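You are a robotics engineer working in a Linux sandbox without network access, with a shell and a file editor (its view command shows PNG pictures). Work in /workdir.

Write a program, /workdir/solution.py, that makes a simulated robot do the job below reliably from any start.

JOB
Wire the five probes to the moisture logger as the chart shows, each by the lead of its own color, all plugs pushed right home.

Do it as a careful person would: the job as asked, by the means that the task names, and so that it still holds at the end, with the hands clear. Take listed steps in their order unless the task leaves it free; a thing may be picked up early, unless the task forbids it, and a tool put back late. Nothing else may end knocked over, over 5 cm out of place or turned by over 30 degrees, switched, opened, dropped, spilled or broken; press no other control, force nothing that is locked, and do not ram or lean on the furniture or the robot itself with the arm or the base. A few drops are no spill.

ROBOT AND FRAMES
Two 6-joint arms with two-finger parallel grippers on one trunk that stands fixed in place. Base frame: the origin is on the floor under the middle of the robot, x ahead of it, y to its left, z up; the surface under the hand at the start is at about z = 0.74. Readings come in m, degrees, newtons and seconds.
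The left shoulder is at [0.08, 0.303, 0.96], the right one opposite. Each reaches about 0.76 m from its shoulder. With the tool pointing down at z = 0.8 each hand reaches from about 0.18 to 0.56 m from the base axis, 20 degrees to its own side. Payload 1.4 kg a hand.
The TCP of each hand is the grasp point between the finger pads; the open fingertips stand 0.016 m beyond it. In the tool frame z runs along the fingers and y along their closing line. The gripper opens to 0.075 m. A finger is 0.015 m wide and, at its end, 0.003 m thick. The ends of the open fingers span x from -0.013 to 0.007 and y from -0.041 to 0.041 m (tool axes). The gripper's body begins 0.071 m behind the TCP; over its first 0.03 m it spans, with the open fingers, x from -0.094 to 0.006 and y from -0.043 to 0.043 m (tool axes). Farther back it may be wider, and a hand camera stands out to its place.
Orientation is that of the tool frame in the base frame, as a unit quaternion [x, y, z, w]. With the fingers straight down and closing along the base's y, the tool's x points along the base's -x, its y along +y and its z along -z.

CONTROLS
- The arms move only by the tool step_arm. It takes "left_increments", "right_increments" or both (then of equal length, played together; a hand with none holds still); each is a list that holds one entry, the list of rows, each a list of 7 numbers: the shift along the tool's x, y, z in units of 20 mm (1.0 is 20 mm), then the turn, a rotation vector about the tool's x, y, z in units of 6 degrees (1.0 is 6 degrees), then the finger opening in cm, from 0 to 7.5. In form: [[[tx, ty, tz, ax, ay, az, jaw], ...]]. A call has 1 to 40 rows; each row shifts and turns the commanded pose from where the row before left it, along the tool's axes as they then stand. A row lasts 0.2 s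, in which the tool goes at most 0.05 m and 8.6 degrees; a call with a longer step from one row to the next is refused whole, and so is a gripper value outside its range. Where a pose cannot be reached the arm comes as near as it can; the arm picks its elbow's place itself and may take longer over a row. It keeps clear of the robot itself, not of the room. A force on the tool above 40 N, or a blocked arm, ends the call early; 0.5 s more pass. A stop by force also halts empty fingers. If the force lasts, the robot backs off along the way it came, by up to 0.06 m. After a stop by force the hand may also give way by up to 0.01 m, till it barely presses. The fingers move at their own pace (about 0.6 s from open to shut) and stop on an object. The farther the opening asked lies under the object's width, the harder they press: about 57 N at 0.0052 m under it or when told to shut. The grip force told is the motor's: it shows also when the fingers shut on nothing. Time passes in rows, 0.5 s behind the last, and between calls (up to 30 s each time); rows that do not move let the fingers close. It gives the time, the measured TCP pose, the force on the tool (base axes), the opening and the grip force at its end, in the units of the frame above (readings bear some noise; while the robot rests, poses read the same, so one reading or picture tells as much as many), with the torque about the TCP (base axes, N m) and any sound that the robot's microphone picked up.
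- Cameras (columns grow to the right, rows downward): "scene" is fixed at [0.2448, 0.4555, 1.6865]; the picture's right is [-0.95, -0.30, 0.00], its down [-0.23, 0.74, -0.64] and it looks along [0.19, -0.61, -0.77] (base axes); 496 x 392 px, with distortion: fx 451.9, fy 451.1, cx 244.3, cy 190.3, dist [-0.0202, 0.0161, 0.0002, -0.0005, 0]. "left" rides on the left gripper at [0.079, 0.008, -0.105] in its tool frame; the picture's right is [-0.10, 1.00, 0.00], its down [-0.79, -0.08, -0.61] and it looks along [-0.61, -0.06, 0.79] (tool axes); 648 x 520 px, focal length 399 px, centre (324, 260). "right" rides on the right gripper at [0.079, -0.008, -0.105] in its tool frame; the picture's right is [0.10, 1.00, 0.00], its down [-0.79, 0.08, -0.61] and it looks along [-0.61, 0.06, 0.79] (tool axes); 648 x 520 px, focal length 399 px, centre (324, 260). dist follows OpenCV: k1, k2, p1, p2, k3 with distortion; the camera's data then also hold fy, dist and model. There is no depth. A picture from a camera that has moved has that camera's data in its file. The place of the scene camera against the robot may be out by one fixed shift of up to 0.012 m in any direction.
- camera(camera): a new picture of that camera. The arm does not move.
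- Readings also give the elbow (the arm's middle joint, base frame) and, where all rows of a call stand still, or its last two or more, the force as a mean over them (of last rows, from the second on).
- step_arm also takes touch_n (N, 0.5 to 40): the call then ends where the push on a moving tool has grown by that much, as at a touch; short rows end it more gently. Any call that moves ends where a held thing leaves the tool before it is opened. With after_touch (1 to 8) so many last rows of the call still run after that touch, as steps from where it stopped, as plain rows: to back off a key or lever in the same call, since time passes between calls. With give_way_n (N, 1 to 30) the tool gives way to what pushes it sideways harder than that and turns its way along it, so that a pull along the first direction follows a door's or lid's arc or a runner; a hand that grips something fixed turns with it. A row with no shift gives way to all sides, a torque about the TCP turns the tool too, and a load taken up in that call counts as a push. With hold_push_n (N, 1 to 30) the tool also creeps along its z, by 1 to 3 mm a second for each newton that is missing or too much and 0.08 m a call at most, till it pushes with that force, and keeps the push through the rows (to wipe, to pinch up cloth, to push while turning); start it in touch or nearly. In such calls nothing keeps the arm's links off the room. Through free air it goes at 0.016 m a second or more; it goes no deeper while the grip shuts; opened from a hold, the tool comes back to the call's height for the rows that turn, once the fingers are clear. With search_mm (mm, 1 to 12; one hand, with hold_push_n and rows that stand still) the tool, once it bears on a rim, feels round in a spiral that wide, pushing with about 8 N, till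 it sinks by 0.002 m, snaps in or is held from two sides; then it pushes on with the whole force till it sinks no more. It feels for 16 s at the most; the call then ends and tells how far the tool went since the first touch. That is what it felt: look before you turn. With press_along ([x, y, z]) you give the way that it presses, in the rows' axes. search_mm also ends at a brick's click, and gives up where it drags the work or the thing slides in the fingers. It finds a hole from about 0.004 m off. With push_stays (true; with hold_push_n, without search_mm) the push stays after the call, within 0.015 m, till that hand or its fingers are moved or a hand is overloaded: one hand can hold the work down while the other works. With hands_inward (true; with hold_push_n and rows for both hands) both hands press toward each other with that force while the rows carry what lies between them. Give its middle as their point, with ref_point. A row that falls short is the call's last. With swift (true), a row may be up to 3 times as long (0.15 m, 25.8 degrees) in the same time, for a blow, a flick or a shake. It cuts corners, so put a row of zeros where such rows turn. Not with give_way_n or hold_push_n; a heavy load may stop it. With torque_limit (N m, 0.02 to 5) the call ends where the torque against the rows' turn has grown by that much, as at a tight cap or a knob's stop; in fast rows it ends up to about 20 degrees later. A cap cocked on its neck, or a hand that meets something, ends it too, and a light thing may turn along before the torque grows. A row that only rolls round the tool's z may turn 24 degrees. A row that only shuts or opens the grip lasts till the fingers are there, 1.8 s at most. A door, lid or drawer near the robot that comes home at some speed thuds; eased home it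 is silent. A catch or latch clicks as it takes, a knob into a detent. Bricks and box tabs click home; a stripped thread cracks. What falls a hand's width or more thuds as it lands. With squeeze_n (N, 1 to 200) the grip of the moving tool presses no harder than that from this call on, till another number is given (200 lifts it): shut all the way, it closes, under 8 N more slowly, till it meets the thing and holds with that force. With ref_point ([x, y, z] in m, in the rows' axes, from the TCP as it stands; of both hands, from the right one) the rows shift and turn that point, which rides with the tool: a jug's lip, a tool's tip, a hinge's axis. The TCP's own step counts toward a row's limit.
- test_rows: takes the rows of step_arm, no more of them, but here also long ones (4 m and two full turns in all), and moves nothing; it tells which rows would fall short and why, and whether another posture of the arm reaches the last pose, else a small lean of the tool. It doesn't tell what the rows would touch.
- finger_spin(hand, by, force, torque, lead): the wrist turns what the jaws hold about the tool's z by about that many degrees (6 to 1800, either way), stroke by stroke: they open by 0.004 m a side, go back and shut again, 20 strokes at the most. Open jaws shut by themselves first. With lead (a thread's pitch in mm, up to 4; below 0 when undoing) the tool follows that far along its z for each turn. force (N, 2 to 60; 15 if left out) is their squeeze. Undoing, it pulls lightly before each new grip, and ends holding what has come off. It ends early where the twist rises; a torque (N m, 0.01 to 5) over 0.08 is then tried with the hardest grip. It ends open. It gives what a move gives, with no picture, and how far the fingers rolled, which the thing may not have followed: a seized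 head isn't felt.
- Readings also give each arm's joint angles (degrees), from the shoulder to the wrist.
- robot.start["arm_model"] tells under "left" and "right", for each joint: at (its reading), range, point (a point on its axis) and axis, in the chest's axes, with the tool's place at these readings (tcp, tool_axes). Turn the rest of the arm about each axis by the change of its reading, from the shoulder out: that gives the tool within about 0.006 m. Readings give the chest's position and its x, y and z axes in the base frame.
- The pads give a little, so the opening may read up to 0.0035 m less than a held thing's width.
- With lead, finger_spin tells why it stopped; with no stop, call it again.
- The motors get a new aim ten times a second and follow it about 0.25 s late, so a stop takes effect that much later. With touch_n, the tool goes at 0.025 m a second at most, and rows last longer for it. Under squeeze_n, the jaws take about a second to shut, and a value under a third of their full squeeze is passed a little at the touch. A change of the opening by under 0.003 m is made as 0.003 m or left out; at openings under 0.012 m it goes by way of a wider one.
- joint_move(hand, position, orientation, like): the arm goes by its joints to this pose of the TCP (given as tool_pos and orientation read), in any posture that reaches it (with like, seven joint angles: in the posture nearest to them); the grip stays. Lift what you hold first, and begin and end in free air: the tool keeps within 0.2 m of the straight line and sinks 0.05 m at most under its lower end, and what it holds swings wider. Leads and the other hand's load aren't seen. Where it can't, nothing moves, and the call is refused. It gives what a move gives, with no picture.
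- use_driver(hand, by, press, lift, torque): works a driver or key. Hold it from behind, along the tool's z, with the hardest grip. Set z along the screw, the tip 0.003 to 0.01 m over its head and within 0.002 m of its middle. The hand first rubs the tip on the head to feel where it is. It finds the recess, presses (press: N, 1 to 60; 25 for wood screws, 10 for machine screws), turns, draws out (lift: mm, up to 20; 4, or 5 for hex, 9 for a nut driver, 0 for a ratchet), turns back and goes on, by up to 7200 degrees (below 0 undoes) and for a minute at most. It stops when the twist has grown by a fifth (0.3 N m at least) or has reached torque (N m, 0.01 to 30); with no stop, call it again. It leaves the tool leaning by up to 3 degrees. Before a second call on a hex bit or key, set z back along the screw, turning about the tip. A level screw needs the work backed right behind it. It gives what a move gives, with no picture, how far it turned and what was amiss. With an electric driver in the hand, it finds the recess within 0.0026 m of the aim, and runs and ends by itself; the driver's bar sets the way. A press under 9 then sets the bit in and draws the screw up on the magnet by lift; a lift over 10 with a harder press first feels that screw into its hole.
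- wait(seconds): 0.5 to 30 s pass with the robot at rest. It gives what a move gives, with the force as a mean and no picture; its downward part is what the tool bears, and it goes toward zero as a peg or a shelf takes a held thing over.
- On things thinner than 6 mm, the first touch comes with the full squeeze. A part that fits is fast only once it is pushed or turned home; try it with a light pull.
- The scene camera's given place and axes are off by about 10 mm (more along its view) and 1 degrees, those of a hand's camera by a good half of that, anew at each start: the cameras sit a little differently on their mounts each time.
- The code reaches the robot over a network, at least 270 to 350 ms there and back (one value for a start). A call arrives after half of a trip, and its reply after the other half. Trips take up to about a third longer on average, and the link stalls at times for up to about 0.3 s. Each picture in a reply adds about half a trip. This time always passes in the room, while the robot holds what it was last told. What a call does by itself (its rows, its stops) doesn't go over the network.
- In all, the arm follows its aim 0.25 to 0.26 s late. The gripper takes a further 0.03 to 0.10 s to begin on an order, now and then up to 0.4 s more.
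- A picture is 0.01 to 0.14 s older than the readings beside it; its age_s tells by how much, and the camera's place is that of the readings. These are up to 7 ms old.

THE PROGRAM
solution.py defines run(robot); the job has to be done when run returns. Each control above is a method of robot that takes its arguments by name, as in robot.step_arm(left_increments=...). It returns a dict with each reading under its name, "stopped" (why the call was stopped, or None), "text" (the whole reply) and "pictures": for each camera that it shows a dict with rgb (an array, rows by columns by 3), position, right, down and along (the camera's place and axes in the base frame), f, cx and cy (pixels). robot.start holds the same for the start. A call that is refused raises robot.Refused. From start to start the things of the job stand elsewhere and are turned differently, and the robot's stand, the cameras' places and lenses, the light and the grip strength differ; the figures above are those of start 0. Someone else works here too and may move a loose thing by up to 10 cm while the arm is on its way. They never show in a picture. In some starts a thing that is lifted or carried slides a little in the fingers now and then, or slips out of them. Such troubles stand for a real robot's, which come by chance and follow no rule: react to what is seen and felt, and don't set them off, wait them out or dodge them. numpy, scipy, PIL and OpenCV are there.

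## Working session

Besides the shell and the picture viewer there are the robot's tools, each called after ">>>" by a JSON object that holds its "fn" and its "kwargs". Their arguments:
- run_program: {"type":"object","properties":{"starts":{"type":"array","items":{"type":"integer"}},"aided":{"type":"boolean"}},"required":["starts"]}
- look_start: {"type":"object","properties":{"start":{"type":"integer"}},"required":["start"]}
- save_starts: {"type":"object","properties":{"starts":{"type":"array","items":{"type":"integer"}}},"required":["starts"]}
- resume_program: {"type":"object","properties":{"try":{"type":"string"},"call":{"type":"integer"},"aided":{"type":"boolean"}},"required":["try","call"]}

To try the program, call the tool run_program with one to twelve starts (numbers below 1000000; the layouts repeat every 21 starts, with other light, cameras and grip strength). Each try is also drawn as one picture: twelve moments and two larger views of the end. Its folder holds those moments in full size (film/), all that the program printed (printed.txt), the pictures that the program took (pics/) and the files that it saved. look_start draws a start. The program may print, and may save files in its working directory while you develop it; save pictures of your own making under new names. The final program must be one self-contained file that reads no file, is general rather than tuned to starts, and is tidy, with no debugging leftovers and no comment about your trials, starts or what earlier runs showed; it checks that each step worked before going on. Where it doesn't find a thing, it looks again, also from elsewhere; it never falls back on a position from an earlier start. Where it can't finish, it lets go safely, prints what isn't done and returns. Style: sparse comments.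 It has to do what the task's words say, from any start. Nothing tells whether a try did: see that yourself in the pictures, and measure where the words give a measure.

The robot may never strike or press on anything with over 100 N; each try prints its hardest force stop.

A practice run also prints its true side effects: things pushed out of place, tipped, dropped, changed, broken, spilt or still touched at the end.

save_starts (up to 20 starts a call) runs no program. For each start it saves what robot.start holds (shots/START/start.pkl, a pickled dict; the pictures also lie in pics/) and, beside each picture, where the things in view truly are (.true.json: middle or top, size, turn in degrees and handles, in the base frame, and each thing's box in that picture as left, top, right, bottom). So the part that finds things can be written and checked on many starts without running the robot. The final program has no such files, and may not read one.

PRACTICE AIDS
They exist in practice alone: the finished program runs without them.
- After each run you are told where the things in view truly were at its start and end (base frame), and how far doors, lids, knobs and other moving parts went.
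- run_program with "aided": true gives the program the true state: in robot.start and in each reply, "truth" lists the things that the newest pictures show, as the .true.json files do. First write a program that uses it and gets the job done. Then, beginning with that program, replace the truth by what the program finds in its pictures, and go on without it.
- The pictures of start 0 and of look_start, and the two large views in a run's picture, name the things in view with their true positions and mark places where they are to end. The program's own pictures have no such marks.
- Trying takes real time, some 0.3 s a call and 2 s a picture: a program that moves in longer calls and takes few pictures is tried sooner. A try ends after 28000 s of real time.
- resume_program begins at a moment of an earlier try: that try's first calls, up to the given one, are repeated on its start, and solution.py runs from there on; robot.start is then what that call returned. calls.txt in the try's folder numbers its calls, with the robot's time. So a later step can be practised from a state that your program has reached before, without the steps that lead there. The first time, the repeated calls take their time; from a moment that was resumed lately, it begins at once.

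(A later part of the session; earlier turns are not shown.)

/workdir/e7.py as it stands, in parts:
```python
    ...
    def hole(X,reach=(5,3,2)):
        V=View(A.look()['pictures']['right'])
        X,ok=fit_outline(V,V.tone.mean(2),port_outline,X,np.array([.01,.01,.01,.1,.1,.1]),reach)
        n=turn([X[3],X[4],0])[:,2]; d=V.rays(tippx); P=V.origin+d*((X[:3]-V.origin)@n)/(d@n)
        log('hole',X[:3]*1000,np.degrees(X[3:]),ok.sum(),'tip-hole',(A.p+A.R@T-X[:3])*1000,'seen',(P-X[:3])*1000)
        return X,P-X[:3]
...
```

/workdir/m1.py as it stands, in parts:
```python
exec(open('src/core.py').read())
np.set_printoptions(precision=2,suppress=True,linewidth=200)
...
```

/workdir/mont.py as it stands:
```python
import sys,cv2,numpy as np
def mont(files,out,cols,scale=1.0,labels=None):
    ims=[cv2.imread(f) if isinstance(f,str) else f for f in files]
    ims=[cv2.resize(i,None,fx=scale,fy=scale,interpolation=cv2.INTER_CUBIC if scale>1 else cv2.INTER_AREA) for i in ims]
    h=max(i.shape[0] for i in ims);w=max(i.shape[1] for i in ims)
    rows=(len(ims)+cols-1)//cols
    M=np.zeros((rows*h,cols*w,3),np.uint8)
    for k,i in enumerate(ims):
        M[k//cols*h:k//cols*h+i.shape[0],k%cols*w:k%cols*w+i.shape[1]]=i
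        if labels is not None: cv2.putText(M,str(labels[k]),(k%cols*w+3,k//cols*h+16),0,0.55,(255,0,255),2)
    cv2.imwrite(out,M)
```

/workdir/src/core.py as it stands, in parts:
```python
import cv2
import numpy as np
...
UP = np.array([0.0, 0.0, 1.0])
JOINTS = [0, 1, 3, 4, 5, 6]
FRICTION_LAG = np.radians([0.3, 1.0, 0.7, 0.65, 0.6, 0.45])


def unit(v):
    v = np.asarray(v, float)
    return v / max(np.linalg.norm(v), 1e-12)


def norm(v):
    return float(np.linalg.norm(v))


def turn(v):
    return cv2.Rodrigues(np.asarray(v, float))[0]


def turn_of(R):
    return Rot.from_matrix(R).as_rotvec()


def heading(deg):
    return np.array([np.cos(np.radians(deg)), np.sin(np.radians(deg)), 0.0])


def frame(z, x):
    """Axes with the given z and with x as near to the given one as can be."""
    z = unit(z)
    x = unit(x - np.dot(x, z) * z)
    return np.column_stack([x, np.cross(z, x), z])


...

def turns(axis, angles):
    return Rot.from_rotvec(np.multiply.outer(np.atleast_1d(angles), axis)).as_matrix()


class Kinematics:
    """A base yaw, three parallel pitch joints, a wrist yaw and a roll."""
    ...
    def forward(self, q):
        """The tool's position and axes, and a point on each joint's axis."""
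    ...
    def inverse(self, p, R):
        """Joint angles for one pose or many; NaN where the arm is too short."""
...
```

```bash
cd /workdir && python3 - <<'EOF'
s=open('src/core.py').read()
s=s.replace('''FRICTION_LAG = np.radians([0.3, 1.0, 0.7, 0.65, 0.6, 0.45])
''','''LAG_RISING = np.radians([0.24, 1.07, 0.72, 0.64, 0.66, 0.53])
LAG_FALLING = np.radians([-0.28, -1.06, -1.1, -0.68, -0.66, -0.58])
# A finger in sections along the tool's z: z, x of its sloping flank, thickness.
FINGER = [(0.016, -0.004, 0.003), (0.0, -0.016, 0.006), (-0.03, -0.042, 0.016), (-0.054, -0.094, 0.028)]
FINGERTIPS = np.array([[0.0024, -0.0411, 0.016], [0.0024, 0.0411, 0.016]])

TABLE, PORT_Z, PROBE_TOP, SOCKET_Z = 0.74, 0.7853, 0.79, 0.81
PORT_PITCH, PORT_RADIUS, SOCKET_RADIUS = 0.0454, 0.0095, 0.014
PLUG_RADIUS, PLUG_HALF, PIN_RADIUS, PIN_LENGTH = 0.0065, 0.0142, 0.002, 0.014
COLOURS = ("blue", "green", "yellow", "white", "red")
''')
s=s.replace('''def turns(axis''','''def flat(v):
    return np.asarray(v, float) * [1, 1, 0]


def at_height(p, z):
    return flat(p) + UP * z


def lengths(v):
    return np.linalg.norm(v, axis=-1)


def circle(radius, count=36):
    angle = np.linspace(0, 2 * np.pi, count, endpoint=False)
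    return radius * np.column_stack([np.cos(angle), np.sin(angle), 0 * angle])


def turns(axis''')
open('src/core.py','w').write(s)
EOF
cat > src/view.py <<'EOF'


class View:
    """A picture of a hand camera, placed by that arm's calibration."""

    def __init__(self, picture, arm):
        self.arm, self.opening = arm, arm.opening
        self.rgb = np.ascontiguousarray(picture["rgb"][..., :3])
        self.focal, self.centre = float(picture["f"]), np.array([picture["cx"], picture["cy"]], float)
        self.size = np.array(self.rgb.shape[1::-1])
        self.tone = np.log(cv2.GaussianBlur(self.rgb.astype(np.float32), (0, 0), 0.7) + 8)
        self.warm, self.cool = self.tone[..., 0] - self.tone[..., 1], self.tone[..., 2] - self.tone[..., 1]
        self.bright = self.tone.max(axis=2)
        self.table = (self.warm < -0.17) & (self.cool > -0.3) & (self.cool < 0.12)
        self.level = np.median(self.bright[self.table]) if self.table.any() else 4.5
        R = camera_axes(picture) @ arm.mount[1].T
        self.q = arm.kin.inverse(np.array(picture["position"]) - R @ arm.mount[0], R)
        if np.isnan(self.q).any():
            self.q = arm.q
        self.place()

    def place(self):
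        self.p, self.R = self.arm.pose(self.q)
        self.origin, self.axes = self.arm.eye(self.p, self.R)
        hidden = np.zeros(self.rgb.shape[:2], np.uint8)
        parts = [[(x, y, z) for x in (0.007, -0.094) for y in (-0.09, 0.09) for z in (-0.054, -0.1)]]
        for sign in (-1, 1):
            cuts = [[(x, sign * (self.opening / 2 + y), z) for x in (0.007, flank) for y in (0, thick + 0.002)]
                    for z, flank, thick in FINGER]
            parts += [a + b for a, b in zip(cuts, cuts[1:])]
        for part in parts:
            cv2.fillConvexPoly(hidden, cv2.convexHull(np.int32(self.project(self.p + np.array(part) @ self.R.T))), 1)
        self.free = cv2.dilate(hidden, np.ones((5, 5), np.uint8)) == 0

    def project(self, points):
        c = (points - self.origin) @ self.axes
        return c[..., :2] / np.maximum(c[..., 2:], 1e-3) * self.focal + self.centre

    def rays(self, uv):
        return (np.asarray(uv, float) - self.centre) / self.focal @ self.axes[:, :2].T + self.axes[:, 2]

    def on_plane(self, uv, z):
        d = self.rays(uv)
        return self.origin + d * (z - self.origin[2]) / np.minimum(d[..., 2:], -1e-3)

    def inside(self, uv, margin=0):
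        return np.all((uv >= margin) & (uv < self.size - 1 - margin), axis=-1)

    def shows(self, points):
        uv = self.project(points)
        return self.inside(uv, 2) & (sample(self.free, uv) > 0.5)

    def shade(self, colour):
        """An image that is above zero where the picture has that colour."""
        warm, cool = self.warm, self.cool
        if colour == "white":
            terms = [0.2 - abs(warm), 0.2 - abs(cool + 0.04), self.bright - self.level - 0.2]
        else:
            terms = {"blue": [cool - 0.25], "green": [-cool - 0.3, -warm - 0.25], "red": [warm - 0.45, cool + 0.45],
                     "yellow": [-cool - 0.42, warm + 0.2, 0.27 - warm],
                     "wood": [warm - 0.15, -cool - 0.15]}[colour]
        return np.min(terms, axis=0)

    def from_above(self, z, cell=0.001):
        """Points of a level grid under the camera, and where each lies in the picture."""
        half = 1.25 * (self.origin[2] - z)
        steps = np.arange(-half, half, cell)
        points = np.dstack(np.meshgrid(steps, steps, [0.0], indexing="ij")) + at_height(self.origin, z)
        return points, self.project(points)


def camera_axes(picture):
    return Rot.from_matrix(np.column_stack([picture[k] for k in ("right", "down", "along")])).as_matrix()


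def sample(image, uv):
    places = np.clip(uv, -9, 9999).astype(np.float32).reshape(-1, 2)
    grid = np.resize(places, (max(-(-len(places) // 1000), 1), 1000, 2))
    out = cv2.remap(np.float32(image), grid, None, cv2.INTER_LINEAR, borderMode=cv2.BORDER_REPLICATE)
    return out.reshape((-1,) + image.shape[2:])[:len(places)].reshape(np.shape(uv)[:-1] + image.shape[2:])


def peaks(score, least, size):
    score = np.float32(score)
    return np.nonzero((score > least) & (score == cv2.dilate(score, np.ones((size, size), np.uint8))))


def hoop(*radii):
    n = max(radii)
    kernel = np.zeros((2 * n + 1, 2 * n + 1), np.uint8)
    for radius in radii:
        kernel[tuple(np.rint(circle(radius, 24)[:, :2].T + n).astype(int))] = 1
    return kernel


def fit_outline(view, image, outline, x, spread, reaches=(6, 3, 2), least=0.1):
    """Move a model until its outline lies on edges of the image.

    outline(x) gives points of the outline and points just outside them, where the image is lower;
    spread is how far each of the model's numbers may be off. Returns x and which points lie on an edge.
    """
    x = first = np.array(x, float)
    for reach in reaches:
        uv, outer = (view.project(points) for points in outline(x))
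        normal = (outer - uv) / np.maximum(lengths(outer - uv), 1e-9)[:, None]
        steps = np.arange(-reach - 1, reach + 1.01, 0.5)
        profile = sample(image, uv[:, None] + steps[:, None] * normal[:, None])
        drop = profile[:, :-4] - profile[:, 4:]
        weight = np.maximum(drop - 0.7 * drop.max(axis=1, keepdims=True), 0) ** 2 + 1e-12
        weight *= np.abs(np.arange(drop.shape[1]) - drop.argmax(axis=1)[:, None]) <= 3
        shift = weight @ steps[2:-2] / weight.sum(axis=1)
        seen = (drop.max(axis=1) > least) & view.inside(uv, 3)
        edge = np.sum(uv * normal, axis=1) + shift

        def misses(y):
            return np.sum(view.project(outline(y)[0]) * normal, axis=1) - edge

        x = least_squares(lambda y: np.r_[misses(y)[seen], (y - first) / spread], x, x_scale=spread,
                          loss="cauchy", f_scale=max(0.6, reach / 4), max_nfev=12).x
    return x, seen & (np.abs(misses(x)) < 1.0)
EOF
cat > src/arm.py <<'EOF'


class Arm:
    """One arm. Its poses are true ones: the readings as corrected by the calibration."""

    def __init__(self, robot, side):
        self.robot, self.side = robot, side
        self.sign = 1 if side == "left" else -1
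        self.kin = Kinematics(robot.start, side)
        self.base = flat(self.kin.point[0])
        self.errors = np.zeros(12)
        self.read(robot.start)
        p, R = self.aim = self.kin.forward(self.q)[:2]
        picture = robot.start["pictures"][side]
        self.mount = R.T @ (picture["position"] - p), R.T @ camera_axes(picture)
        self.jaw = 7.5

    def read(self, reply):
        side = self.side
        self.told = np.array(reply[side + "_tool_pos"]), Rot.from_quat(reply[side + "_orientation"]).as_matrix()
        self.q = self.kin.inverse(*self.told)
        if np.isnan(self.q).any():
            self.q = np.radians(reply[side + "_joint angles"])[JOINTS]
        self.opening = reply[side + "_opening"]
        self.force = np.array(reply.get(side + "_mean force", reply[side + "_ft_force"]))
        self.text = reply["text"]

    def pose(self, q=None):
        return self.kin.forward((self.q if q is None else q) + self.errors[:6])[:2]

    def eye(self, p, R):
        return p + R @ (self.mount[0] + self.errors[6:9]), R @ turn(self.errors[9:]) @ self.mount[1]

    def joints(self, p, R):
        return self.kin.inverse(p, R) - self.errors[:6]

    def margin(self, p, R):
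        return self.kin.margin(self.joints(p, R))

    def upright(self, p, toward, lean=0.0):
        """Fingers down, the camera to one side, then leant so that the fingers point away from the base."""
        return turn(np.cross(unit(flat(p) - self.base), UP) * np.radians(lean)) @ frame(-UP, toward)

    def look(self):
        view = View(self.robot.camera(camera=self.side)["pictures"][self.side], self)
        self.q = view.q
        trace(view)
        return view

    def play(self, track, rest=2, **options):
        """Command a row of joint angles, as finely as the rows ask. False if the arm was stopped."""
        poses, last = [], self.kin.inverse(*self.aim)
        for q in track:
            probe = [self.kin.forward(last + (q - last) * u)[:2] for u in np.linspace(0, 1, 9)]
            need = max(max(norm(b[0] - a[0]) / 0.036, np.degrees(norm(turn_of(a[1].T @ b[1]))) / 7)
                       for a, b in zip(probe, probe[1:]))
            count = max(int(np.ceil(8 * need)), 1)
            poses += [self.kin.forward(last + (q - last) * k / count)[:2] for k in range(1, count + 1)]
            last = q
        poses += (poses[-1:] or [self.aim]) * rest
        for k in range(0, len(poses), 40):
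            rows = []
            for p, R in poses[k:k + 40]:
                shift, spin = self.aim[1].T @ (p - self.aim[0]), np.degrees(turn_of(self.aim[1].T @ R))
                rows.append([float(v) for v in (*shift / 0.02, *spin / 6, self.jaw)])
                self.aim = p, R
            reply = self.robot.step_arm(**{self.side + "_increments": [rows]}, **options)
            self.read(reply)
            trace(self, reply)
            if reply["stopped"] or "out of reach" in reply["text"]:
                self.settle()
                return False
        return True

    def settle(self):
        """Make the commanded pose known again after a call that ended early."""
        p, R = self.aim = self.told
        try:
            self.read(self.robot.joint_move(hand=self.side, position=p.tolist(),
                                            orientation=Rot.from_matrix(R).as_quat().tolist()))
        except self.robot.Refused:
            pass

    def leading(self, track):
        """The aims that bring the joints, which lag by their friction, along a track."""
        aims, q, aim = [], self.q, self.kin.inverse(*self.aim)
        for target in track:
            moves = np.abs(target - q) > np.radians(0.08)
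            aim = np.where(moves, target + np.where(target > q, LAG_RISING, LAG_FALLING), aim)
            q = np.where(moves, target, q)
            aims.append(aim)
        return aims

    def line(self, start, end, step):
        (p0, R0), (p1, R1) = start, end
        spin = turn_of(R0.T @ R1)
        count = int(np.ceil(max(norm(p1 - p0) / step, np.degrees(norm(spin)) / 6, 1)))
        return [(p0 + (p1 - p0) * k / count, R0 @ turn(spin * k / count)) for k in range(1, count + 1)]

    def follow(self, poses, rest=2):
        track = [self.joints(*pose) for pose in poses]
        return self.play(self.leading([q for q in track if self.kin.margin(q) > -6]), rest)

    def move(self, p, R=None, step=0.025, rest=2):
        now = self.pose()
        return self.follow(self.line(now, (p, now[1] if R is None else R), step), rest)

    def swing(self, p, R, rest=3):
        return self.play(self.leading([self.joints(p, R)]), rest)

    def grip(self, jaw, rest=1, **options):
        self.jaw = jaw
        return self.play([], rest, **options)
EOF
cat > src/see.py <<'EOF'


def find_fingertips(views):
    """The pixels of the open fingertips: what is never table in any of the pictures is finger."""
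    warm = np.min([cv2.GaussianBlur(view.warm, (0, 0), 0.8) for view in views], axis=0)
    tips = []
    for left, root in ((150, 130), (370, 470)):
        part = warm[150:300, left:left + 130]
        mask = np.uint8(part > (np.median(part[:15]) + np.median(warm[310:340, root:root + 30])) / 2)
        count, labels, stats, _ = cv2.connectedComponentsWithStats(
            cv2.morphologyEx(mask, cv2.MORPH_OPEN, np.ones((3, 3))))
        if count < 2:
            return None
        v, u = np.nonzero(labels == 1 + stats[1:, 4].argmax())
        tips.append([left + u[v < v.min() + 5].mean(), 150 + v.min()])
    tips = np.array(tips)
    return tips if tips[:, 1].min() > 152 and 180 < norm(tips[0] - tips[1]) < 285 else None


def find_rings(view):
    """The pixels of the middles of the free ports: grey discs on black."""
    points, uv = view.from_above(PORT_Z)
    grey = view.tone.mean(axis=2)
    plan = sample(grey, uv)
    score = cv2.erode(plan * view.shows(points), hoop(6)) - cv2.dilate(plan, hoop(13))
    found = []
    for centre in points[peaks(cv2.GaussianBlur(score, (0, 0), 1), 0.2, 15)]:
        def outline(x):
            stretch = np.array([[1 + x[2], x[4], 0], [x[4], 1 + x[3], 0], [0, 0, 1]])
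            return [centre + flat(x[:3]) + circle(PORT_RADIUS * k) @ stretch for k in (1, 1.01)]

        x, good = fit_outline(view, grey, outline, np.zeros(5), np.array([0.005, 0.005, 0.2, 0.2, 0.1]), (4, 2))
        if good.mean() > 0.75:
            found.append(view.project(centre + flat(x[:3])))
    return np.reshape(found, (-1, 2))


def find_sockets(view):
    """The colour and the pixel of each free socket: an evenly coloured disc with a dark hole."""
    points, uv = view.from_above(SOCKET_Z)
    plan = sample(view.bright, uv)
    low, high = cv2.erode(plan, hoop(6, 10)), cv2.dilate(plan, hoop(6, 10))
    depth = np.maximum(low - cv2.GaussianBlur(plan, (0, 0), 0.8), 0) * (high - low < 0.3) * view.shows(points)
    found = []
    for i, j in zip(*peaks(depth, 0.12, 15)):
        rim = view.project(points[i, j] + circle(0.008, 12))
        colours = [c for c in COLOURS if np.mean(sample(view.shade(c), rim) > 0) > 0.8]
        near = np.s_[max(i - 3, 0):i + 4, max(j - 3, 0):j + 4]
        if colours:
            found.append((colours[0], np.average(uv[near].reshape(-1, 2), axis=0, weights=depth[near].ravel())))
    return found


def row_of_ports(points):
    """Which of the points are five in a row at the ports' pitch, from the robot's left to its right."""
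    for first, last in itertools.permutations(points, 2):
        if first[1] > last[1] and abs(norm(last - first) / (4 * PORT_PITCH) - 1) < 0.15:
            gaps = lengths(np.linspace(first, last, 5)[:, None] - points)
            if gaps.min(axis=1).max() < 0.006:
                return gaps.argmin(axis=1)
    return None


def plug_marks(view, centre, axis, marks):
    """Pixels of points given in mm along and across plugs, as they face the camera."""
    across = np.cross(axis, centre - view.origin)
    across /= lengths(across)[..., None]
    marks = np.array(marks, float) / 1000
    return view.project(centre[..., None, :] + marks[:, :1] * axis[..., None, :] + marks[:, 1:] * across[..., None, :])


def plug_likeness(view, shade, centre, axis):
    """How well the body of a plug at each of these poses fills a patch of its colour: up to 2."""
    def share(along, across):
        marks = plug_marks(view, centre, axis, list(itertools.product(along, across)))
        return np.clip(0.5 + sample(shade, marks) / 0.12, 0, 1).mean(axis=-1)

    return (share((-12, -6, 0, 6, 12), (-4, 0, 4)) + 0.5 * (1 - share((-10, 0, 10), (-9, 9)))
            + 0.5 * (1 - share((-19, 19), (-5, 5))))


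def cylinder_outline(view, centre, axis, radius, half, ends=(-1, 1)):
    sight = centre - view.origin
    across = unit(np.cross(axis, sight))
    bulge = np.cross(axis, across) * np.sign(sight @ axis)
    edge = [(centre + s * half * axis + k * radius * across, k * across)
            for s in np.linspace(-0.85, 0.85, 8) for k in (-1, 1)]
    edge += [(centre + k * half * axis + radius * (np.cos(a) * across + k * np.sin(a) * bulge), k * axis)
             for a in np.radians(np.linspace(40, 140, 8)) for k in ends]
    points, outward = np.array(edge).transpose(1, 0, 2)
    return points, points + 1e-4 * outward


def find_plugs(view, colour, z=TABLE + PLUG_RADIUS):
    """The middle and the heading of the pin of each plug that lies level at that height, best first."""
    shade = view.shade(colour)
    width = cv2.distanceTransform(np.uint8(shade > 0), cv2.DIST_L2, 5)
    v, u = peaks(width * view.free, 2, 3)
    points = view.on_plane(np.column_stack([u, v]), z)
    depth = (points - view.origin) @ view.axes[:, 2]
    radius = width[v, u] * depth / view.focal
    points = points[(radius > 0.0036) & (radius < 0.016) & (depth < 0.55)][:1500]
    axes = circle(1.0, 36)
    centres = points[:, None, None] + np.array([-0.005, 0, 0.005])[:, None, None] * axes
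    centres, axes = centres.reshape(-1, 3), np.broadcast_to(axes, centres.shape).reshape(-1, 3)
    score = plug_likeness(view, shade, centres, axes)
    centres, axes, score = centres[score > 1.5], axes[score > 1.5], score[score > 1.5]
    relief, body, pin = np.moveaxis(sample(view.bright, plug_marks(
        view, centres, axes, [(s, 0) for s in (-22, -20, -18, -5, 0, 5, 20, 22, 24)])).reshape(-1, 3, 3), 1, 0)
    dark = relief.min(axis=1)
    score += 0.5 * np.clip(np.minimum(body.mean(axis=1), pin.mean(axis=1)) - dark, 0, 0.8) / 0.8
    found = []
    while len(score) and score.max() > 2.0 and len(found) < 4:
        centre, axis = centres[score.argmax()], axes[score.argmax()]

        def plug(x):
            return centre + flat(x), turn(UP * x[2]) @ axis

        x, good = fit_outline(view, edges_of(view, colour), lambda x: cylinder_outline(view, *plug(x), PLUG_RADIUS, PLUG_HALF),
                              np.zeros(3), np.array([0.003, 0.003, 0.15]), (3, 2), 0.05)
        if view.shows(centre + np.outer([-0.022, 0, 0.022], axis)).all():
            found.append((*plug(x), score.max(), good.mean()))
        offset = centres - centre
        score[(abs(offset @ axis) < 0.024) & (abs(offset @ np.cross(UP, axis)) < 0.01)] = 0
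    return found


def edges_of(view, colour):
    """An image that falls off at the edge of that colour, however it is shaded within."""
    if colour == "white":
        return np.clip(view.warm, -0.3, -0.05) + 0.3 * np.clip(view.bright - view.level, -1, 0.3)
    return np.clip(view.shade(colour), -0.25, 0.25)
EOF
sed -i 's/^import cv2/import itertools\n\nimport cv2/' src/core.py
cat > src/bench.py <<'EOF'


class Bench:
    """Where the logger and the probes stand, and which plugs are in."""

    def __init__(self):
        self.logger = None
        self.sockets = {}

    def ports(self, logger=None):
        x, y, yaw = self.logger if logger is None else logger
        return np.array([x, y, PORT_Z]) + np.outer(np.arange(-2, 3) * PORT_PITCH, [np.cos(yaw), np.sin(yaw), 0])

    def set_ports(self, points):
        along = points[-1] - points[0]
        self.logger = np.r_[points.mean(axis=0)[:2], np.arctan2(along[1], along[0])]

    def guess_sockets(self, sights):
        middle = self.ports()[2]
        for colour in COLOURS:
            points = np.reshape([view.on_plane(uv, SOCKET_Z) for view, _, sockets in sights
                                 for c, uv in sockets if c == colour], (-1, 3))
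            points = points[(lengths(points - middle) < 0.5) & (abs(points[:, 0] - middle[0]) < 0.26)]
            if len(points):
                close = lengths(points[:, None] - points) < 0.04
                self.sockets[colour] = np.median(points[close[close.sum(axis=1).argmax()]], axis=0)

    def calibrate(self, arms, tips, sights, loose):
        """Fit the joints' and cameras' errors together with the places of the ports and sockets."""
        colours = list(self.sockets)
        marks = []
        for view, rings, sockets in sights:
            seen = [(5 + colours.index(c), uv) for c, uv in sockets
                    if c in colours and norm(view.on_plane(uv, SOCKET_Z) - self.sockets[c]) < (0.05 if loose else 0.015)]
            points = view.on_plane(rings, PORT_Z)
            row = row_of_ports(points)
            if row is not None:
                seen += enumerate(rings[row])
            elif not loose:
                gaps = lengths(points[:, None] - self.ports())
                seen += [(gap.argmin(), uv) for gap, uv in zip(gaps, rings) if gap.min() < 0.012]
            if seen:
                marks.append((view, [k for k, _ in seen], np.array([uv for _, uv in seen])))
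        errors = np.r_[np.radians([1, 1, 1, 2, 1.5, 3]), [0.01] * 3, np.radians([0.7] * 3)]
        spread = np.r_[errors, errors, 0.1, 0.1, 0.3, [0.1] * 2 * len(colours)]
        prior = np.r_[np.zeros(24), self.logger, np.ravel([self.sockets[c][:2] for c in colours])]

        def misses(x):
            arms[0].errors, arms[1].errors, self.logger = x[:12], x[12:24], x[24:27]
            self.sockets.update({c: np.r_[xy, SOCKET_Z] for c, xy in zip(colours, x[27:].reshape(-1, 2))})
            points = np.vstack([self.ports()] + [self.sockets[c] for c in colours])
            out = [(x - prior) / spread]
            for view, which, uv in marks:
                view.origin, view.axes = view.arm.eye(*view.arm.pose(view.q))
                out.append((view.project(points[which]) - uv).ravel())
            for view, uv in tips:
                view.origin, view.axes = view.arm.eye(np.zeros(3), np.eye(3))
                out.append((view.project(FINGERTIPS) - uv).ravel())
            return np.concatenate(out)

        fit = least_squares(misses, np.r_[arms[0].errors, arms[1].errors, prior[24:]], x_scale=spread,
                            loss="soft_l1" if loose else "cauchy", f_scale=2.0, max_nfev=25)
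        left = misses(fit.x)[len(prior):]
        for view, _, _ in sights:
            view.place()
        log('calibrated', len(left), np.median(abs(left)).round(2), np.mean(abs(left) > 3).round(2), self.logger * 1000, {c: s[:2] * 1000 for c, s in self.sockets.items()})
        for arm in arms: log(arm.side, np.degrees(arm.errors[:6]), arm.errors[6:9] * 1000, np.degrees(arm.errors[9:]))
EOF
cat > src/dbg.py <<'EOF'


import os, pickle, time
np.set_printoptions(precision=1,suppress=True,linewidth=250)
_LOG=open('log.txt','w') if not globals().get('OFFLINE') else None
_N=[0]
VIEWS=[]
TRUTH={}
def log(*a):
    print(*a,file=_LOG,flush=True)
class Spy:
    def __init__(s,robot): s.r=robot; s.start=robot.start; s.Refused=robot.Refused
    def __getattr__(s,name):
        def f(**k):
            _N[0]+=1
            r=getattr(s.r,name)(**k)
            if name=='camera':
                s.last=r; TRUTH['now']=r.get('truth',[]); TRUTH['pic']=r['pictures'][k['camera']]
            return r
        return f
def trace(x,reply=None):
    if reply is None:
        x.n=_N[0]; x.truth=TRUTH.get('now'); x.picture=TRUTH.get('pic')
        VIEWS.append(dict(n=x.n,side=x.arm.side,opening=x.opening,errors=x.arm.errors.copy(),truth=x.truth,q=x.q,picture={k:v for k,v in x.picture.items() if k!='rgb'}))
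        log(f'#{_N[0]} pic',x.arm.side,'p',x.p*1000)
    else:
        extra=[l for l in reply['text'].split('\n') if not any(w in l[:24] for w in ('t:','_tool_pos','_orientation','_ft_','_opening','_finger','_joint','_elbow','chest','_mean','joints allow')) or l.startswith('stopped')]
        log(f'#{_N[0]}',x.side,'t',reply['t'],'p',1000*x.pose()[0],'lag',1000*(x.aim[0]-x.told[0]),'F',x.force,'open',round(x.opening*1000,1),reply[x.side+'_finger_force'],extra or '')
def dump(job):
    pickle.dump(dict(views=VIEWS,start={k:v for k,v in job.robot.start.items()},errors={a.side:a.errors for a in job.arms},bench={k:v for k,v in job.bench.__dict__.items()}),open('state.pkl','wb'))
EOF
cat > src/job.py <<'EOF'


class Unfinished(Exception):
    pass


class Job:
    def __init__(self, robot):
        self.robot = robot
        self.arms = [Arm(robot, side) for side in ("left", "right")]
        self.bench = Bench()

    def park(self, arm):
        outward = heading(60 * arm.sign)
        p = arm.base + 0.3 * outward + 1.05 * UP
        arm.swing(p, arm.upright(p, -outward, 25), 0)

    def viewpoint(self, arm, target, distance, roll=0):
        """A pose from which the camera looks down on the target, or None."""
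        inward = unit(arm.base - flat(target))
        for lean, extra in sorted(itertools.product(range(0, 55, 6), range(-100, 101, 20)),
                                  key=lambda c: c[0] + abs(c[1]) / 2):
            R = arm.upright(target, turn(UP * np.radians(roll + extra)) @ inward, lean)
            eye, axes = arm.eye(np.zeros(3), R)
            sight = axes @ unit([0, -0.3, 1])
            p = target - sight * max(distance, (0.89 + eye[2] - target[2]) / max(-sight[2], 0.3)) - eye
            if arm.margin(p, R) > 4:
                return p, R
        return None

    def nearest(self, point):
        return min(self.arms, key=lambda arm: norm(arm.base - flat(point)))

    def survey(self):
        bench, sights, tips = self.bench, [], []

        def shoot(arm, pose):
            if pose is not None:
                arm.swing(*pose)
                view = arm.look()
                sights.append((view, find_rings(view), find_sockets(view)))

        for arm in self.arms:
            self.park(arm)
        for arm in self.arms:
            for bearing, radius, lean in ((50, 0.3, 3), (30, 0.42, 10), (0, 0.42, 10), (0, 0.23, 0),
                                          (-40, 0.29, 3), (-32, 0.42, 10)):
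                outward = heading(bearing * arm.sign)
                p = arm.base + radius * outward + UP
                shoot(arm, (p, arm.upright(p, -outward, lean)))
            self.park(arm)
        for attempt in range(6):
            points = max((view.on_plane(rings, PORT_Z) for view, rings, _ in sights[::-1]),
                         key=lambda points: len(points) + 10 * (row_of_ports(points) is not None))
            if row_of_ports(points) is not None:
                bench.set_ports(points[row_of_ports(points)])
                break
            if len(points):
                target = np.median(points, axis=0)
                arm = self.nearest(target)
                shoot(arm, self.viewpoint(arm, target, 0.36, (0, 40, -40)[attempt % 3]))
                self.park(arm)
        else:
            raise Unfinished("the logger was not found")
        ports = bench.ports()
        for arm in sorted(self.arms, key=lambda arm: arm is self.nearest(ports[2])):
            if arm is self.nearest(ports[2]):
                shots = [(ports[0], 0.24, 70), (ports[1], 0.22, 10), (ports[2] + [0.06, 0, 0], 0.32, 0),
                         (ports[3], 0.22, -20), (ports[4], 0.24, -75)]
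            else:
                end = ports[0 if arm.sign > 0 else 4]
                shots = [(end + [0.05, 0, 0], 0.3, 50), (end, 0.28, 0), (end + [0.1, 0.1 * arm.sign, 0], 0.28, -60)]
            for target, distance, roll in shots:
                shoot(arm, self.viewpoint(arm, target, distance, roll))
            own = [view for view, _, _ in sights if view.arm is arm]
            pixels = find_fingertips(own)
            if pixels is not None:
                tips.append((own[0], pixels))
            if arm is not self.nearest(ports[2]):
                self.park(arm)
        bench.guess_sockets(sights)
        for loose in (True, False):
            bench.calibrate(self.arms, tips, sights, loose)
        arm = self.nearest(ports[2])
        outward = unit(flat(ports[2]) + [0.4, 0, 0] - arm.base)
        p = arm.base + 0.36 * outward + 1.05 * UP
        arm.jaw = 0
        arm.swing(p, arm.upright(p, -outward, 38))
        arm.look()


def run(robot):
    job = Job(Spy(robot))
    try:
        job.survey()
    finally:
        dump(job)
EOF
cat > build.sh <<'EOF'
#!/bin/bash
cd /workdir; cat src/core.py src/dbg.py src/view.py src/arm.py src/see.py src/bench.py src/job.py $@ > solution.py; python3 -c "import ast;ast.parse(open('solution.py').read())"
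EOF
chmod +x build.sh; ./build.sh; ls runs/012_start22 runs/012_start22/pics | head -30; cat runs/012_start22/pics/000_left.json
```

```text
runs/012_start22:
calls.txt
film
film.png
log.txt
pics
printed.txt
rec.pkl
solution.py

runs/012_start22/pics:
000_left.json
000_left.png
000_right.json
000_right.png
000_scene.json
000_scene.png
005_left.json
005_left.png
008_left.json
008_left.png
010_left.json
010_left.png
013_left.json
013_left.png
015_left.json
015_left.png
018_left.json
018_left.png
022_right.json
{"position": [0.2375, 0.362, 1.074], "right": [0.0887, 0.996, 0.0006], "down": [0.7982, -0.0714, 0.5983], "along": [0.5959, -0.0526, -0.8013], "f": 398.7, "cx": 324.0, "cy": 260.0, "age_s": 0.049}
```

>>> {"fn": "run_program", "kwargs": {"starts": [0,15], "aided": true}}

```text
start 0: the program ran to its end; ended at 111 s after 50 calls; force stops 0; side effects: none; picture: runs/013_start0/film.png
truly, at the start (base frame, m): blue probe lead middle [0.395, -0.561, 0.743]; blue probe plug middle [0.35, -0.442, 0.746], turned 19.0 degrees; blue probe plug middle [0.397, -0.433, 0.746], turned 34.0 degrees; green probe lead middle [0.666, -0.275, 0.743]; green probe plug middle [0.614, -0.166, 0.746], turned -161.0 degrees; green probe plug middle [0.657, -0.144, 0.746], turned -159.0 degrees; yellow probe lead middle [0.361, -0.073, 0.743]; yellow probe plug middle [0.328, 0.04, 0.746], turned 141.0 degrees; yellow probe plug middle [0.376, 0.043, 0.746], turned 10.0 degrees; white probe lead middle [0.593, 0.059, 0.743]; white probe plug middle [0.502, 0.153, 0.746], turned -171.0 degrees; white probe plug middle [0.547, 0.167, 0.746], turned -171.0 degrees; red probe lead middle [0.689, -0.582, 0.743]; red probe plug middle [0.669, -0.456,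 0.746], turned 37.0 degrees; red probe plug middle [0.718, -0.458, 0.746], turned 168.0 degrees; moisture logger middle [0.379, -0.265, 0.762], turned -89.0 degrees
truly, at the end (base frame, m): blue probe lead middle [0.395, -0.561, 0.743]; blue probe plug middle [0.35, -0.442, 0.746], turned 19.0 degrees; blue probe plug middle [0.397, -0.433, 0.746], turned 34.0 degrees; green probe lead middle [0.666, -0.275, 0.743]; green probe plug middle [0.614, -0.166, 0.746], turned -161.0 degrees; green probe plug middle [0.657, -0.144, 0.746], turned -159.0 degrees; yellow probe lead middle [0.361, -0.073, 0.743]; yellow probe plug middle [0.328, 0.04, 0.746], turned 141.0 degrees; yellow probe plug middle [0.376, 0.043, 0.746], turned 10.0 degrees; white probe lead middle [0.593, 0.059, 0.743]; white probe plug middle [0.502, 0.153, 0.746], turned -171.0 degrees; white probe plug middle [0.547, 0.167, 0.746], turned -171.0 degrees; red probe lead middle [0.689, -0.582, 0.743]; red probe plug middle [0.669, -0.456, 0.746], turned 37.0 degrees; red probe plug middle [0.718, -0.458, 0.746], turned 168.0 degrees; moisture logger middle [0.379, -0.265, 0.762], turned -89.0 degrees

start 15: the program ran to its end; ended at 114 s after 50 calls; force stops 0; side effects: none; picture: runs/013_start15/film.png
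truly, at the start (base frame, m): blue probe lead middle [0.289, -0.043, 0.736]; blue probe plug middle [0.328, 0.078, 0.746], turned -30.0 degrees; blue probe plug middle [0.369, 0.054, 0.746], turned -31.0 degrees; green probe lead middle [0.636, 0.259, 0.743]; green probe plug middle [0.598, 0.381, 0.746], turned 169.0 degrees; green probe plug middle [0.646, 0.386, 0.746], turned 178.0 degrees; yellow probe lead middle [0.322, 0.586, 0.743]; yellow probe plug middle [0.328, 0.713, 0.746], turned -2.0 degrees; yellow probe plug middle [0.374, 0.702, 0.746], turned -3.0 degrees; white probe lead middle [0.651, 0.529, 0.743]; white probe plug middle [0.588, 0.641, 0.746], turned 178.0 degrees; white probe plug middle [0.634, 0.656, 0.746], turned -172.0 degrees; red probe lead middle [0.637, -0.037, 0.743]; red probe plug middle [0.601, 0.085, 0.746], turned 44.0 degrees; red probe plug middle [0.649, 0.09, 0.746], turned 175.0 degrees; air probe stand middle [0.52, -0.005, 0.775], turned -97.0 degrees
truly, at the end (base frame, m): blue probe lead middle [0.289, -0.043, 0.736]; blue probe plug middle [0.328, 0.078, 0.746], turned -30.0 degrees; blue probe plug middle [0.369, 0.054, 0.746], turned -31.0 degrees; green probe lead middle [0.636, 0.259, 0.743]; green probe plug middle [0.646, 0.386, 0.746], turned 178.0 degrees; yellow probe lead middle [0.322, 0.586, 0.743]; yellow probe plug middle [0.328, 0.713, 0.746], turned -2.0 degrees; yellow probe plug middle [0.374, 0.702, 0.746], turned -3.0 degrees; white probe lead middle [0.651, 0.529, 0.743]; white probe plug middle [0.588, 0.641, 0.746], turned 178.0 degrees; white probe plug middle [0.634, 0.656, 0.746], turned -172.0 degrees; red probe lead middle [0.637, -0.037, 0.743]; red probe plug middle [0.601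, 0.085, 0.746], turned 44.0 degrees; red probe plug middle [0.649, 0.09, 0.746], turned 175.0 degrees; moisture logger middle [0.385, 0.296, 0.762], turned -87.0 degrees; middle slab core middle [0.512, 0.293, 0.775], turned -75.0 degrees
```

```bash
cd /workdir && cat > dev.py <<'EOF'
import pickle,glob,time,sys,json,os
from mont import mont
OFFLINE=True
for _f in ('core','dbg','view','arm','see','bench','job'): exec(compile(open(f'/workdir/src/{_f}.py').read(),f'/workdir/src/{_f}.py','exec'))
def bgr(v): return v.rgb[...,::-1].copy()
def dots(im,uv,c=(0,255,255),r=1):
    for p in np.reshape(uv,(-1,2)):
        if np.all(np.abs(p)<3000): cv2.circle(im,(int(round(p[0]*8)),int(round(p[1]*8))),int(r*8),c,-1,cv2.LINE_AA,3)
class Fake:
    Refused=Exception
def load(run,only=None):
    run=run if run.startswith('runs') else 'runs/'+run
    S=pickle.load(open(run+'/state.pkl','rb')); r=Fake(); r.start=S['start']; job=Job(r)
    for a in job.arms: a.errors=S['errors'][a.side]
    job.bench.__dict__.update(S['bench']); views=[]
    files=sorted(glob.glob(run+'/pics/*.png'),key=lambda f:int(os.path.basename(f).split('_')[0])); files=[f for f in files if '/000_' not in f]
    files=files[-len(S['views']):]
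    for d,f in zip(S['views'],files):
        if only is not None and d['n'] not in only: continue
        a=job.arms[d['side']=='right']; a.opening=d['opening']; a.q=d['q']
        v=View(dict(d['picture'],rgb=cv2.imread(f)[...,::-1]),a); v.n=d['n']; v.truth=d['truth']; v.file=f; views.append(v)
    return job,views
EOF
grep -v "^#" runs/013_start0/log.txt runs/013_start15/log.txt | cut -d: -f2- | cut -c1-250; python3 -c "
from dev import *
job,V=load('013_start15')
mont([bgr(v) for v in V],'v/a.png',6,0.5,labels=[v.n for v in V])
"
```

```text
calibrated 94 0.56 0.0 [  375.   -270.7 -1568.2] {'blue': array([ 503. , -160.6]), 'green': array([503.6,   9.2]), 'yellow': array([ 486.6, -429.3]), 'white': array([ 476.1, -575.8]), 'red': array([ 511.1, -278.5])}
left [ 1.3  0.1  0.4 -1.4 -0.4 -2.3] [  3.7  -1.3 -13.4] [-0.5 -0.1 -0.4]
right [ 0.1  0.8  0.1  1.8  1.1 -5. ] [  5.2   4.  -11. ] [-0.3 -0.4 -0.1]
calibrated 146 0.75 0.03 [  374.3  -270.7 -1566.3] {'blue': array([ 502.5, -160.4]), 'green': array([502.9,   9. ]), 'yellow': array([ 486.8, -429.2]), 'white': array([ 476.1, -576. ]), 'red': array([ 510.5, -278.2])}
left [ 1.1 -0.4  1.2 -1.9 -0.8 -2.6] [  3.3  -1.7 -13.7] [-0.6  0.1 -0.5]
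right [ 0.1  0.5  0.4  1.8  1.1 -5. ] [ 4.5  4.  -9.9] [-0.3 -0.4 -0.1]
calibrated 86 0.35 0.0 [  371.3   298.8 -1510.9] {'blue': array([488.4, 446.2]), 'green': array([475.4, 611.7]), 'yellow': array([487.6, 151.2]), 'white': array([505.8,   1.2]), 'red': array([493.6, 298.8])}
left [-0.5  1.6 -0.7  4.7  0.5  1.2] [ 2.1  6.9 -5.7] [0.4 0.3 0.4]
right [ 0.6  0.3 -0.4  1.5 -2.9  1.3] [ -5.4  -2.  -10. ] [ 1.5 -0.6  0.6]
calibrated 138 0.47 0.05 [  371.5   298.5 -1515.1] {'blue': array([489.2, 445.6]), 'green': array([476.7, 611.5]), 'yellow': array([488.1, 150.1]), 'white': array([505.4,  -1.1]), 'red': array([494.2, 297.4])}
left [-0.5  1.4 -0.5  4.3  0.4  0.8] [ 1.9  6.7 -6.5] [0.3 0.5 0.2]
right [ 1.  -0.   0.5  0.8 -1.6  1.5] [ -6.   -3.8 -10.4] [ 0.9 -0.4  0.4]
```

View /workdir/v/a.png

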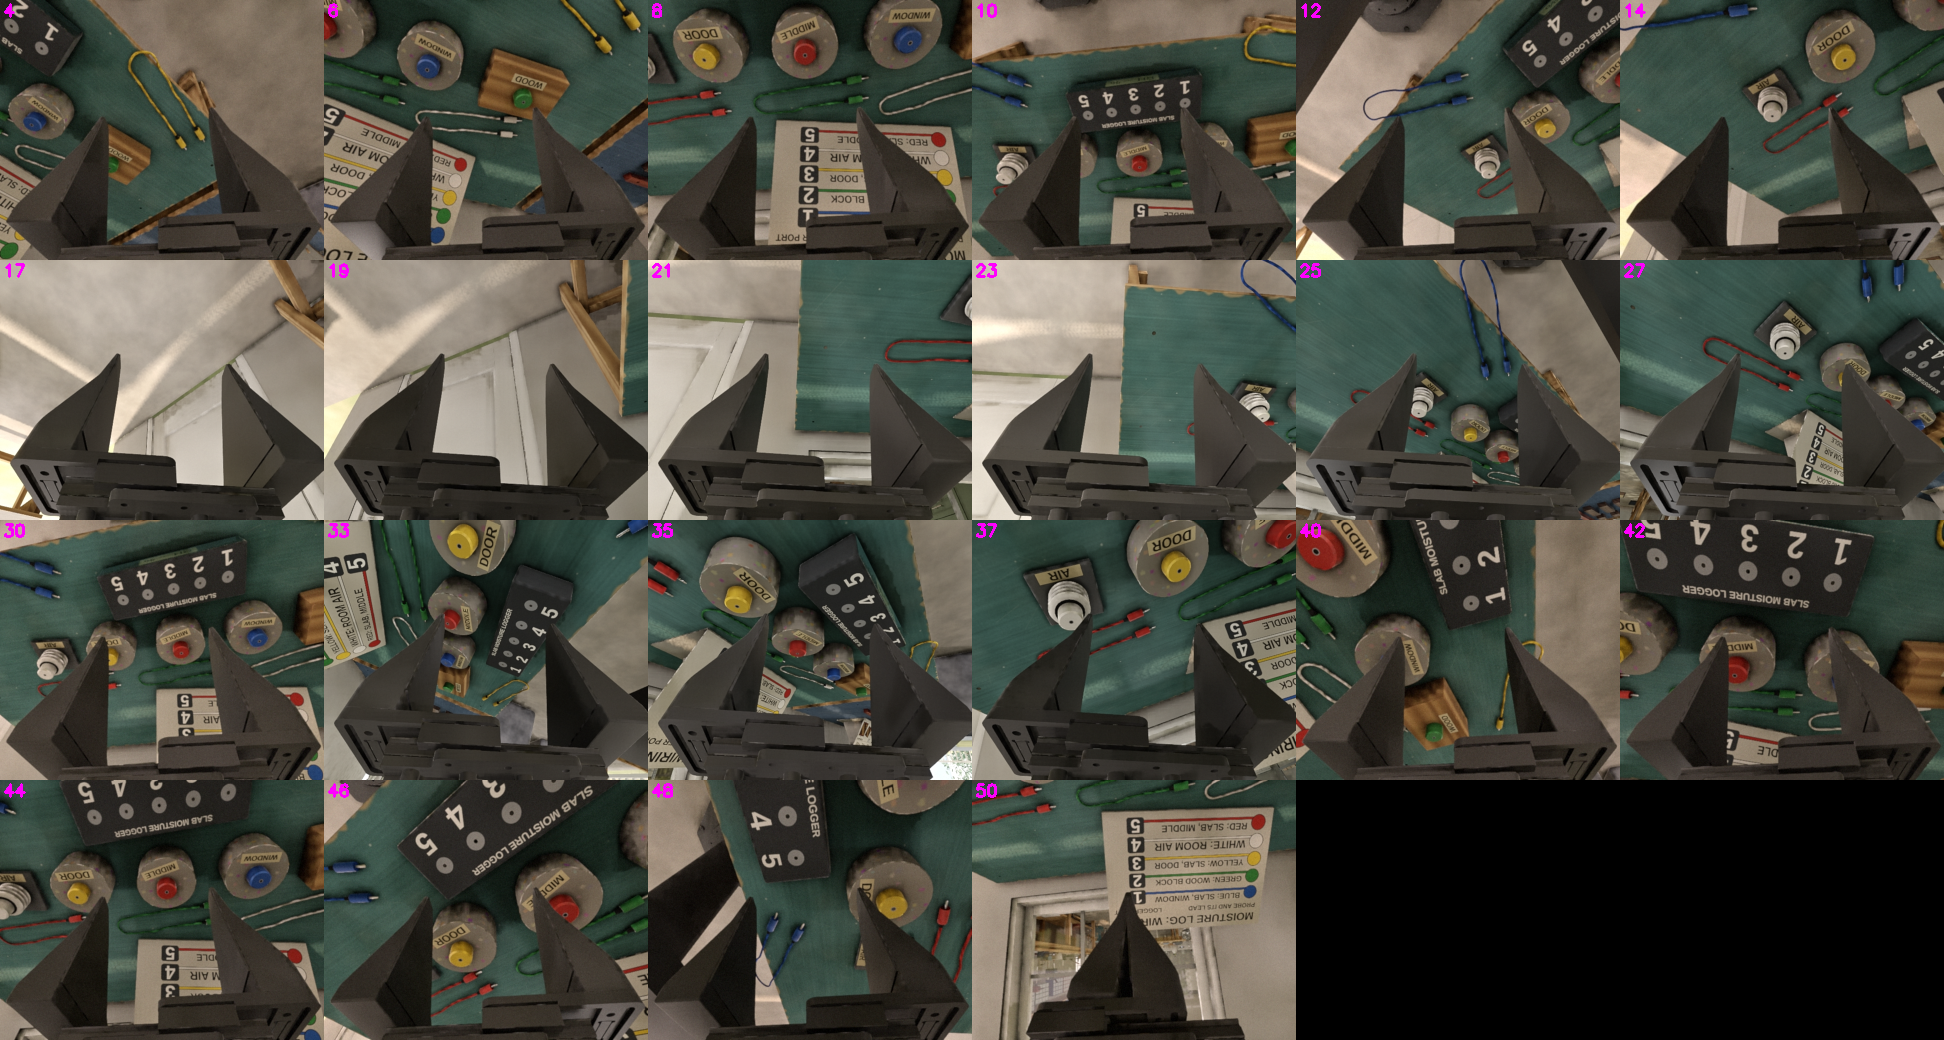

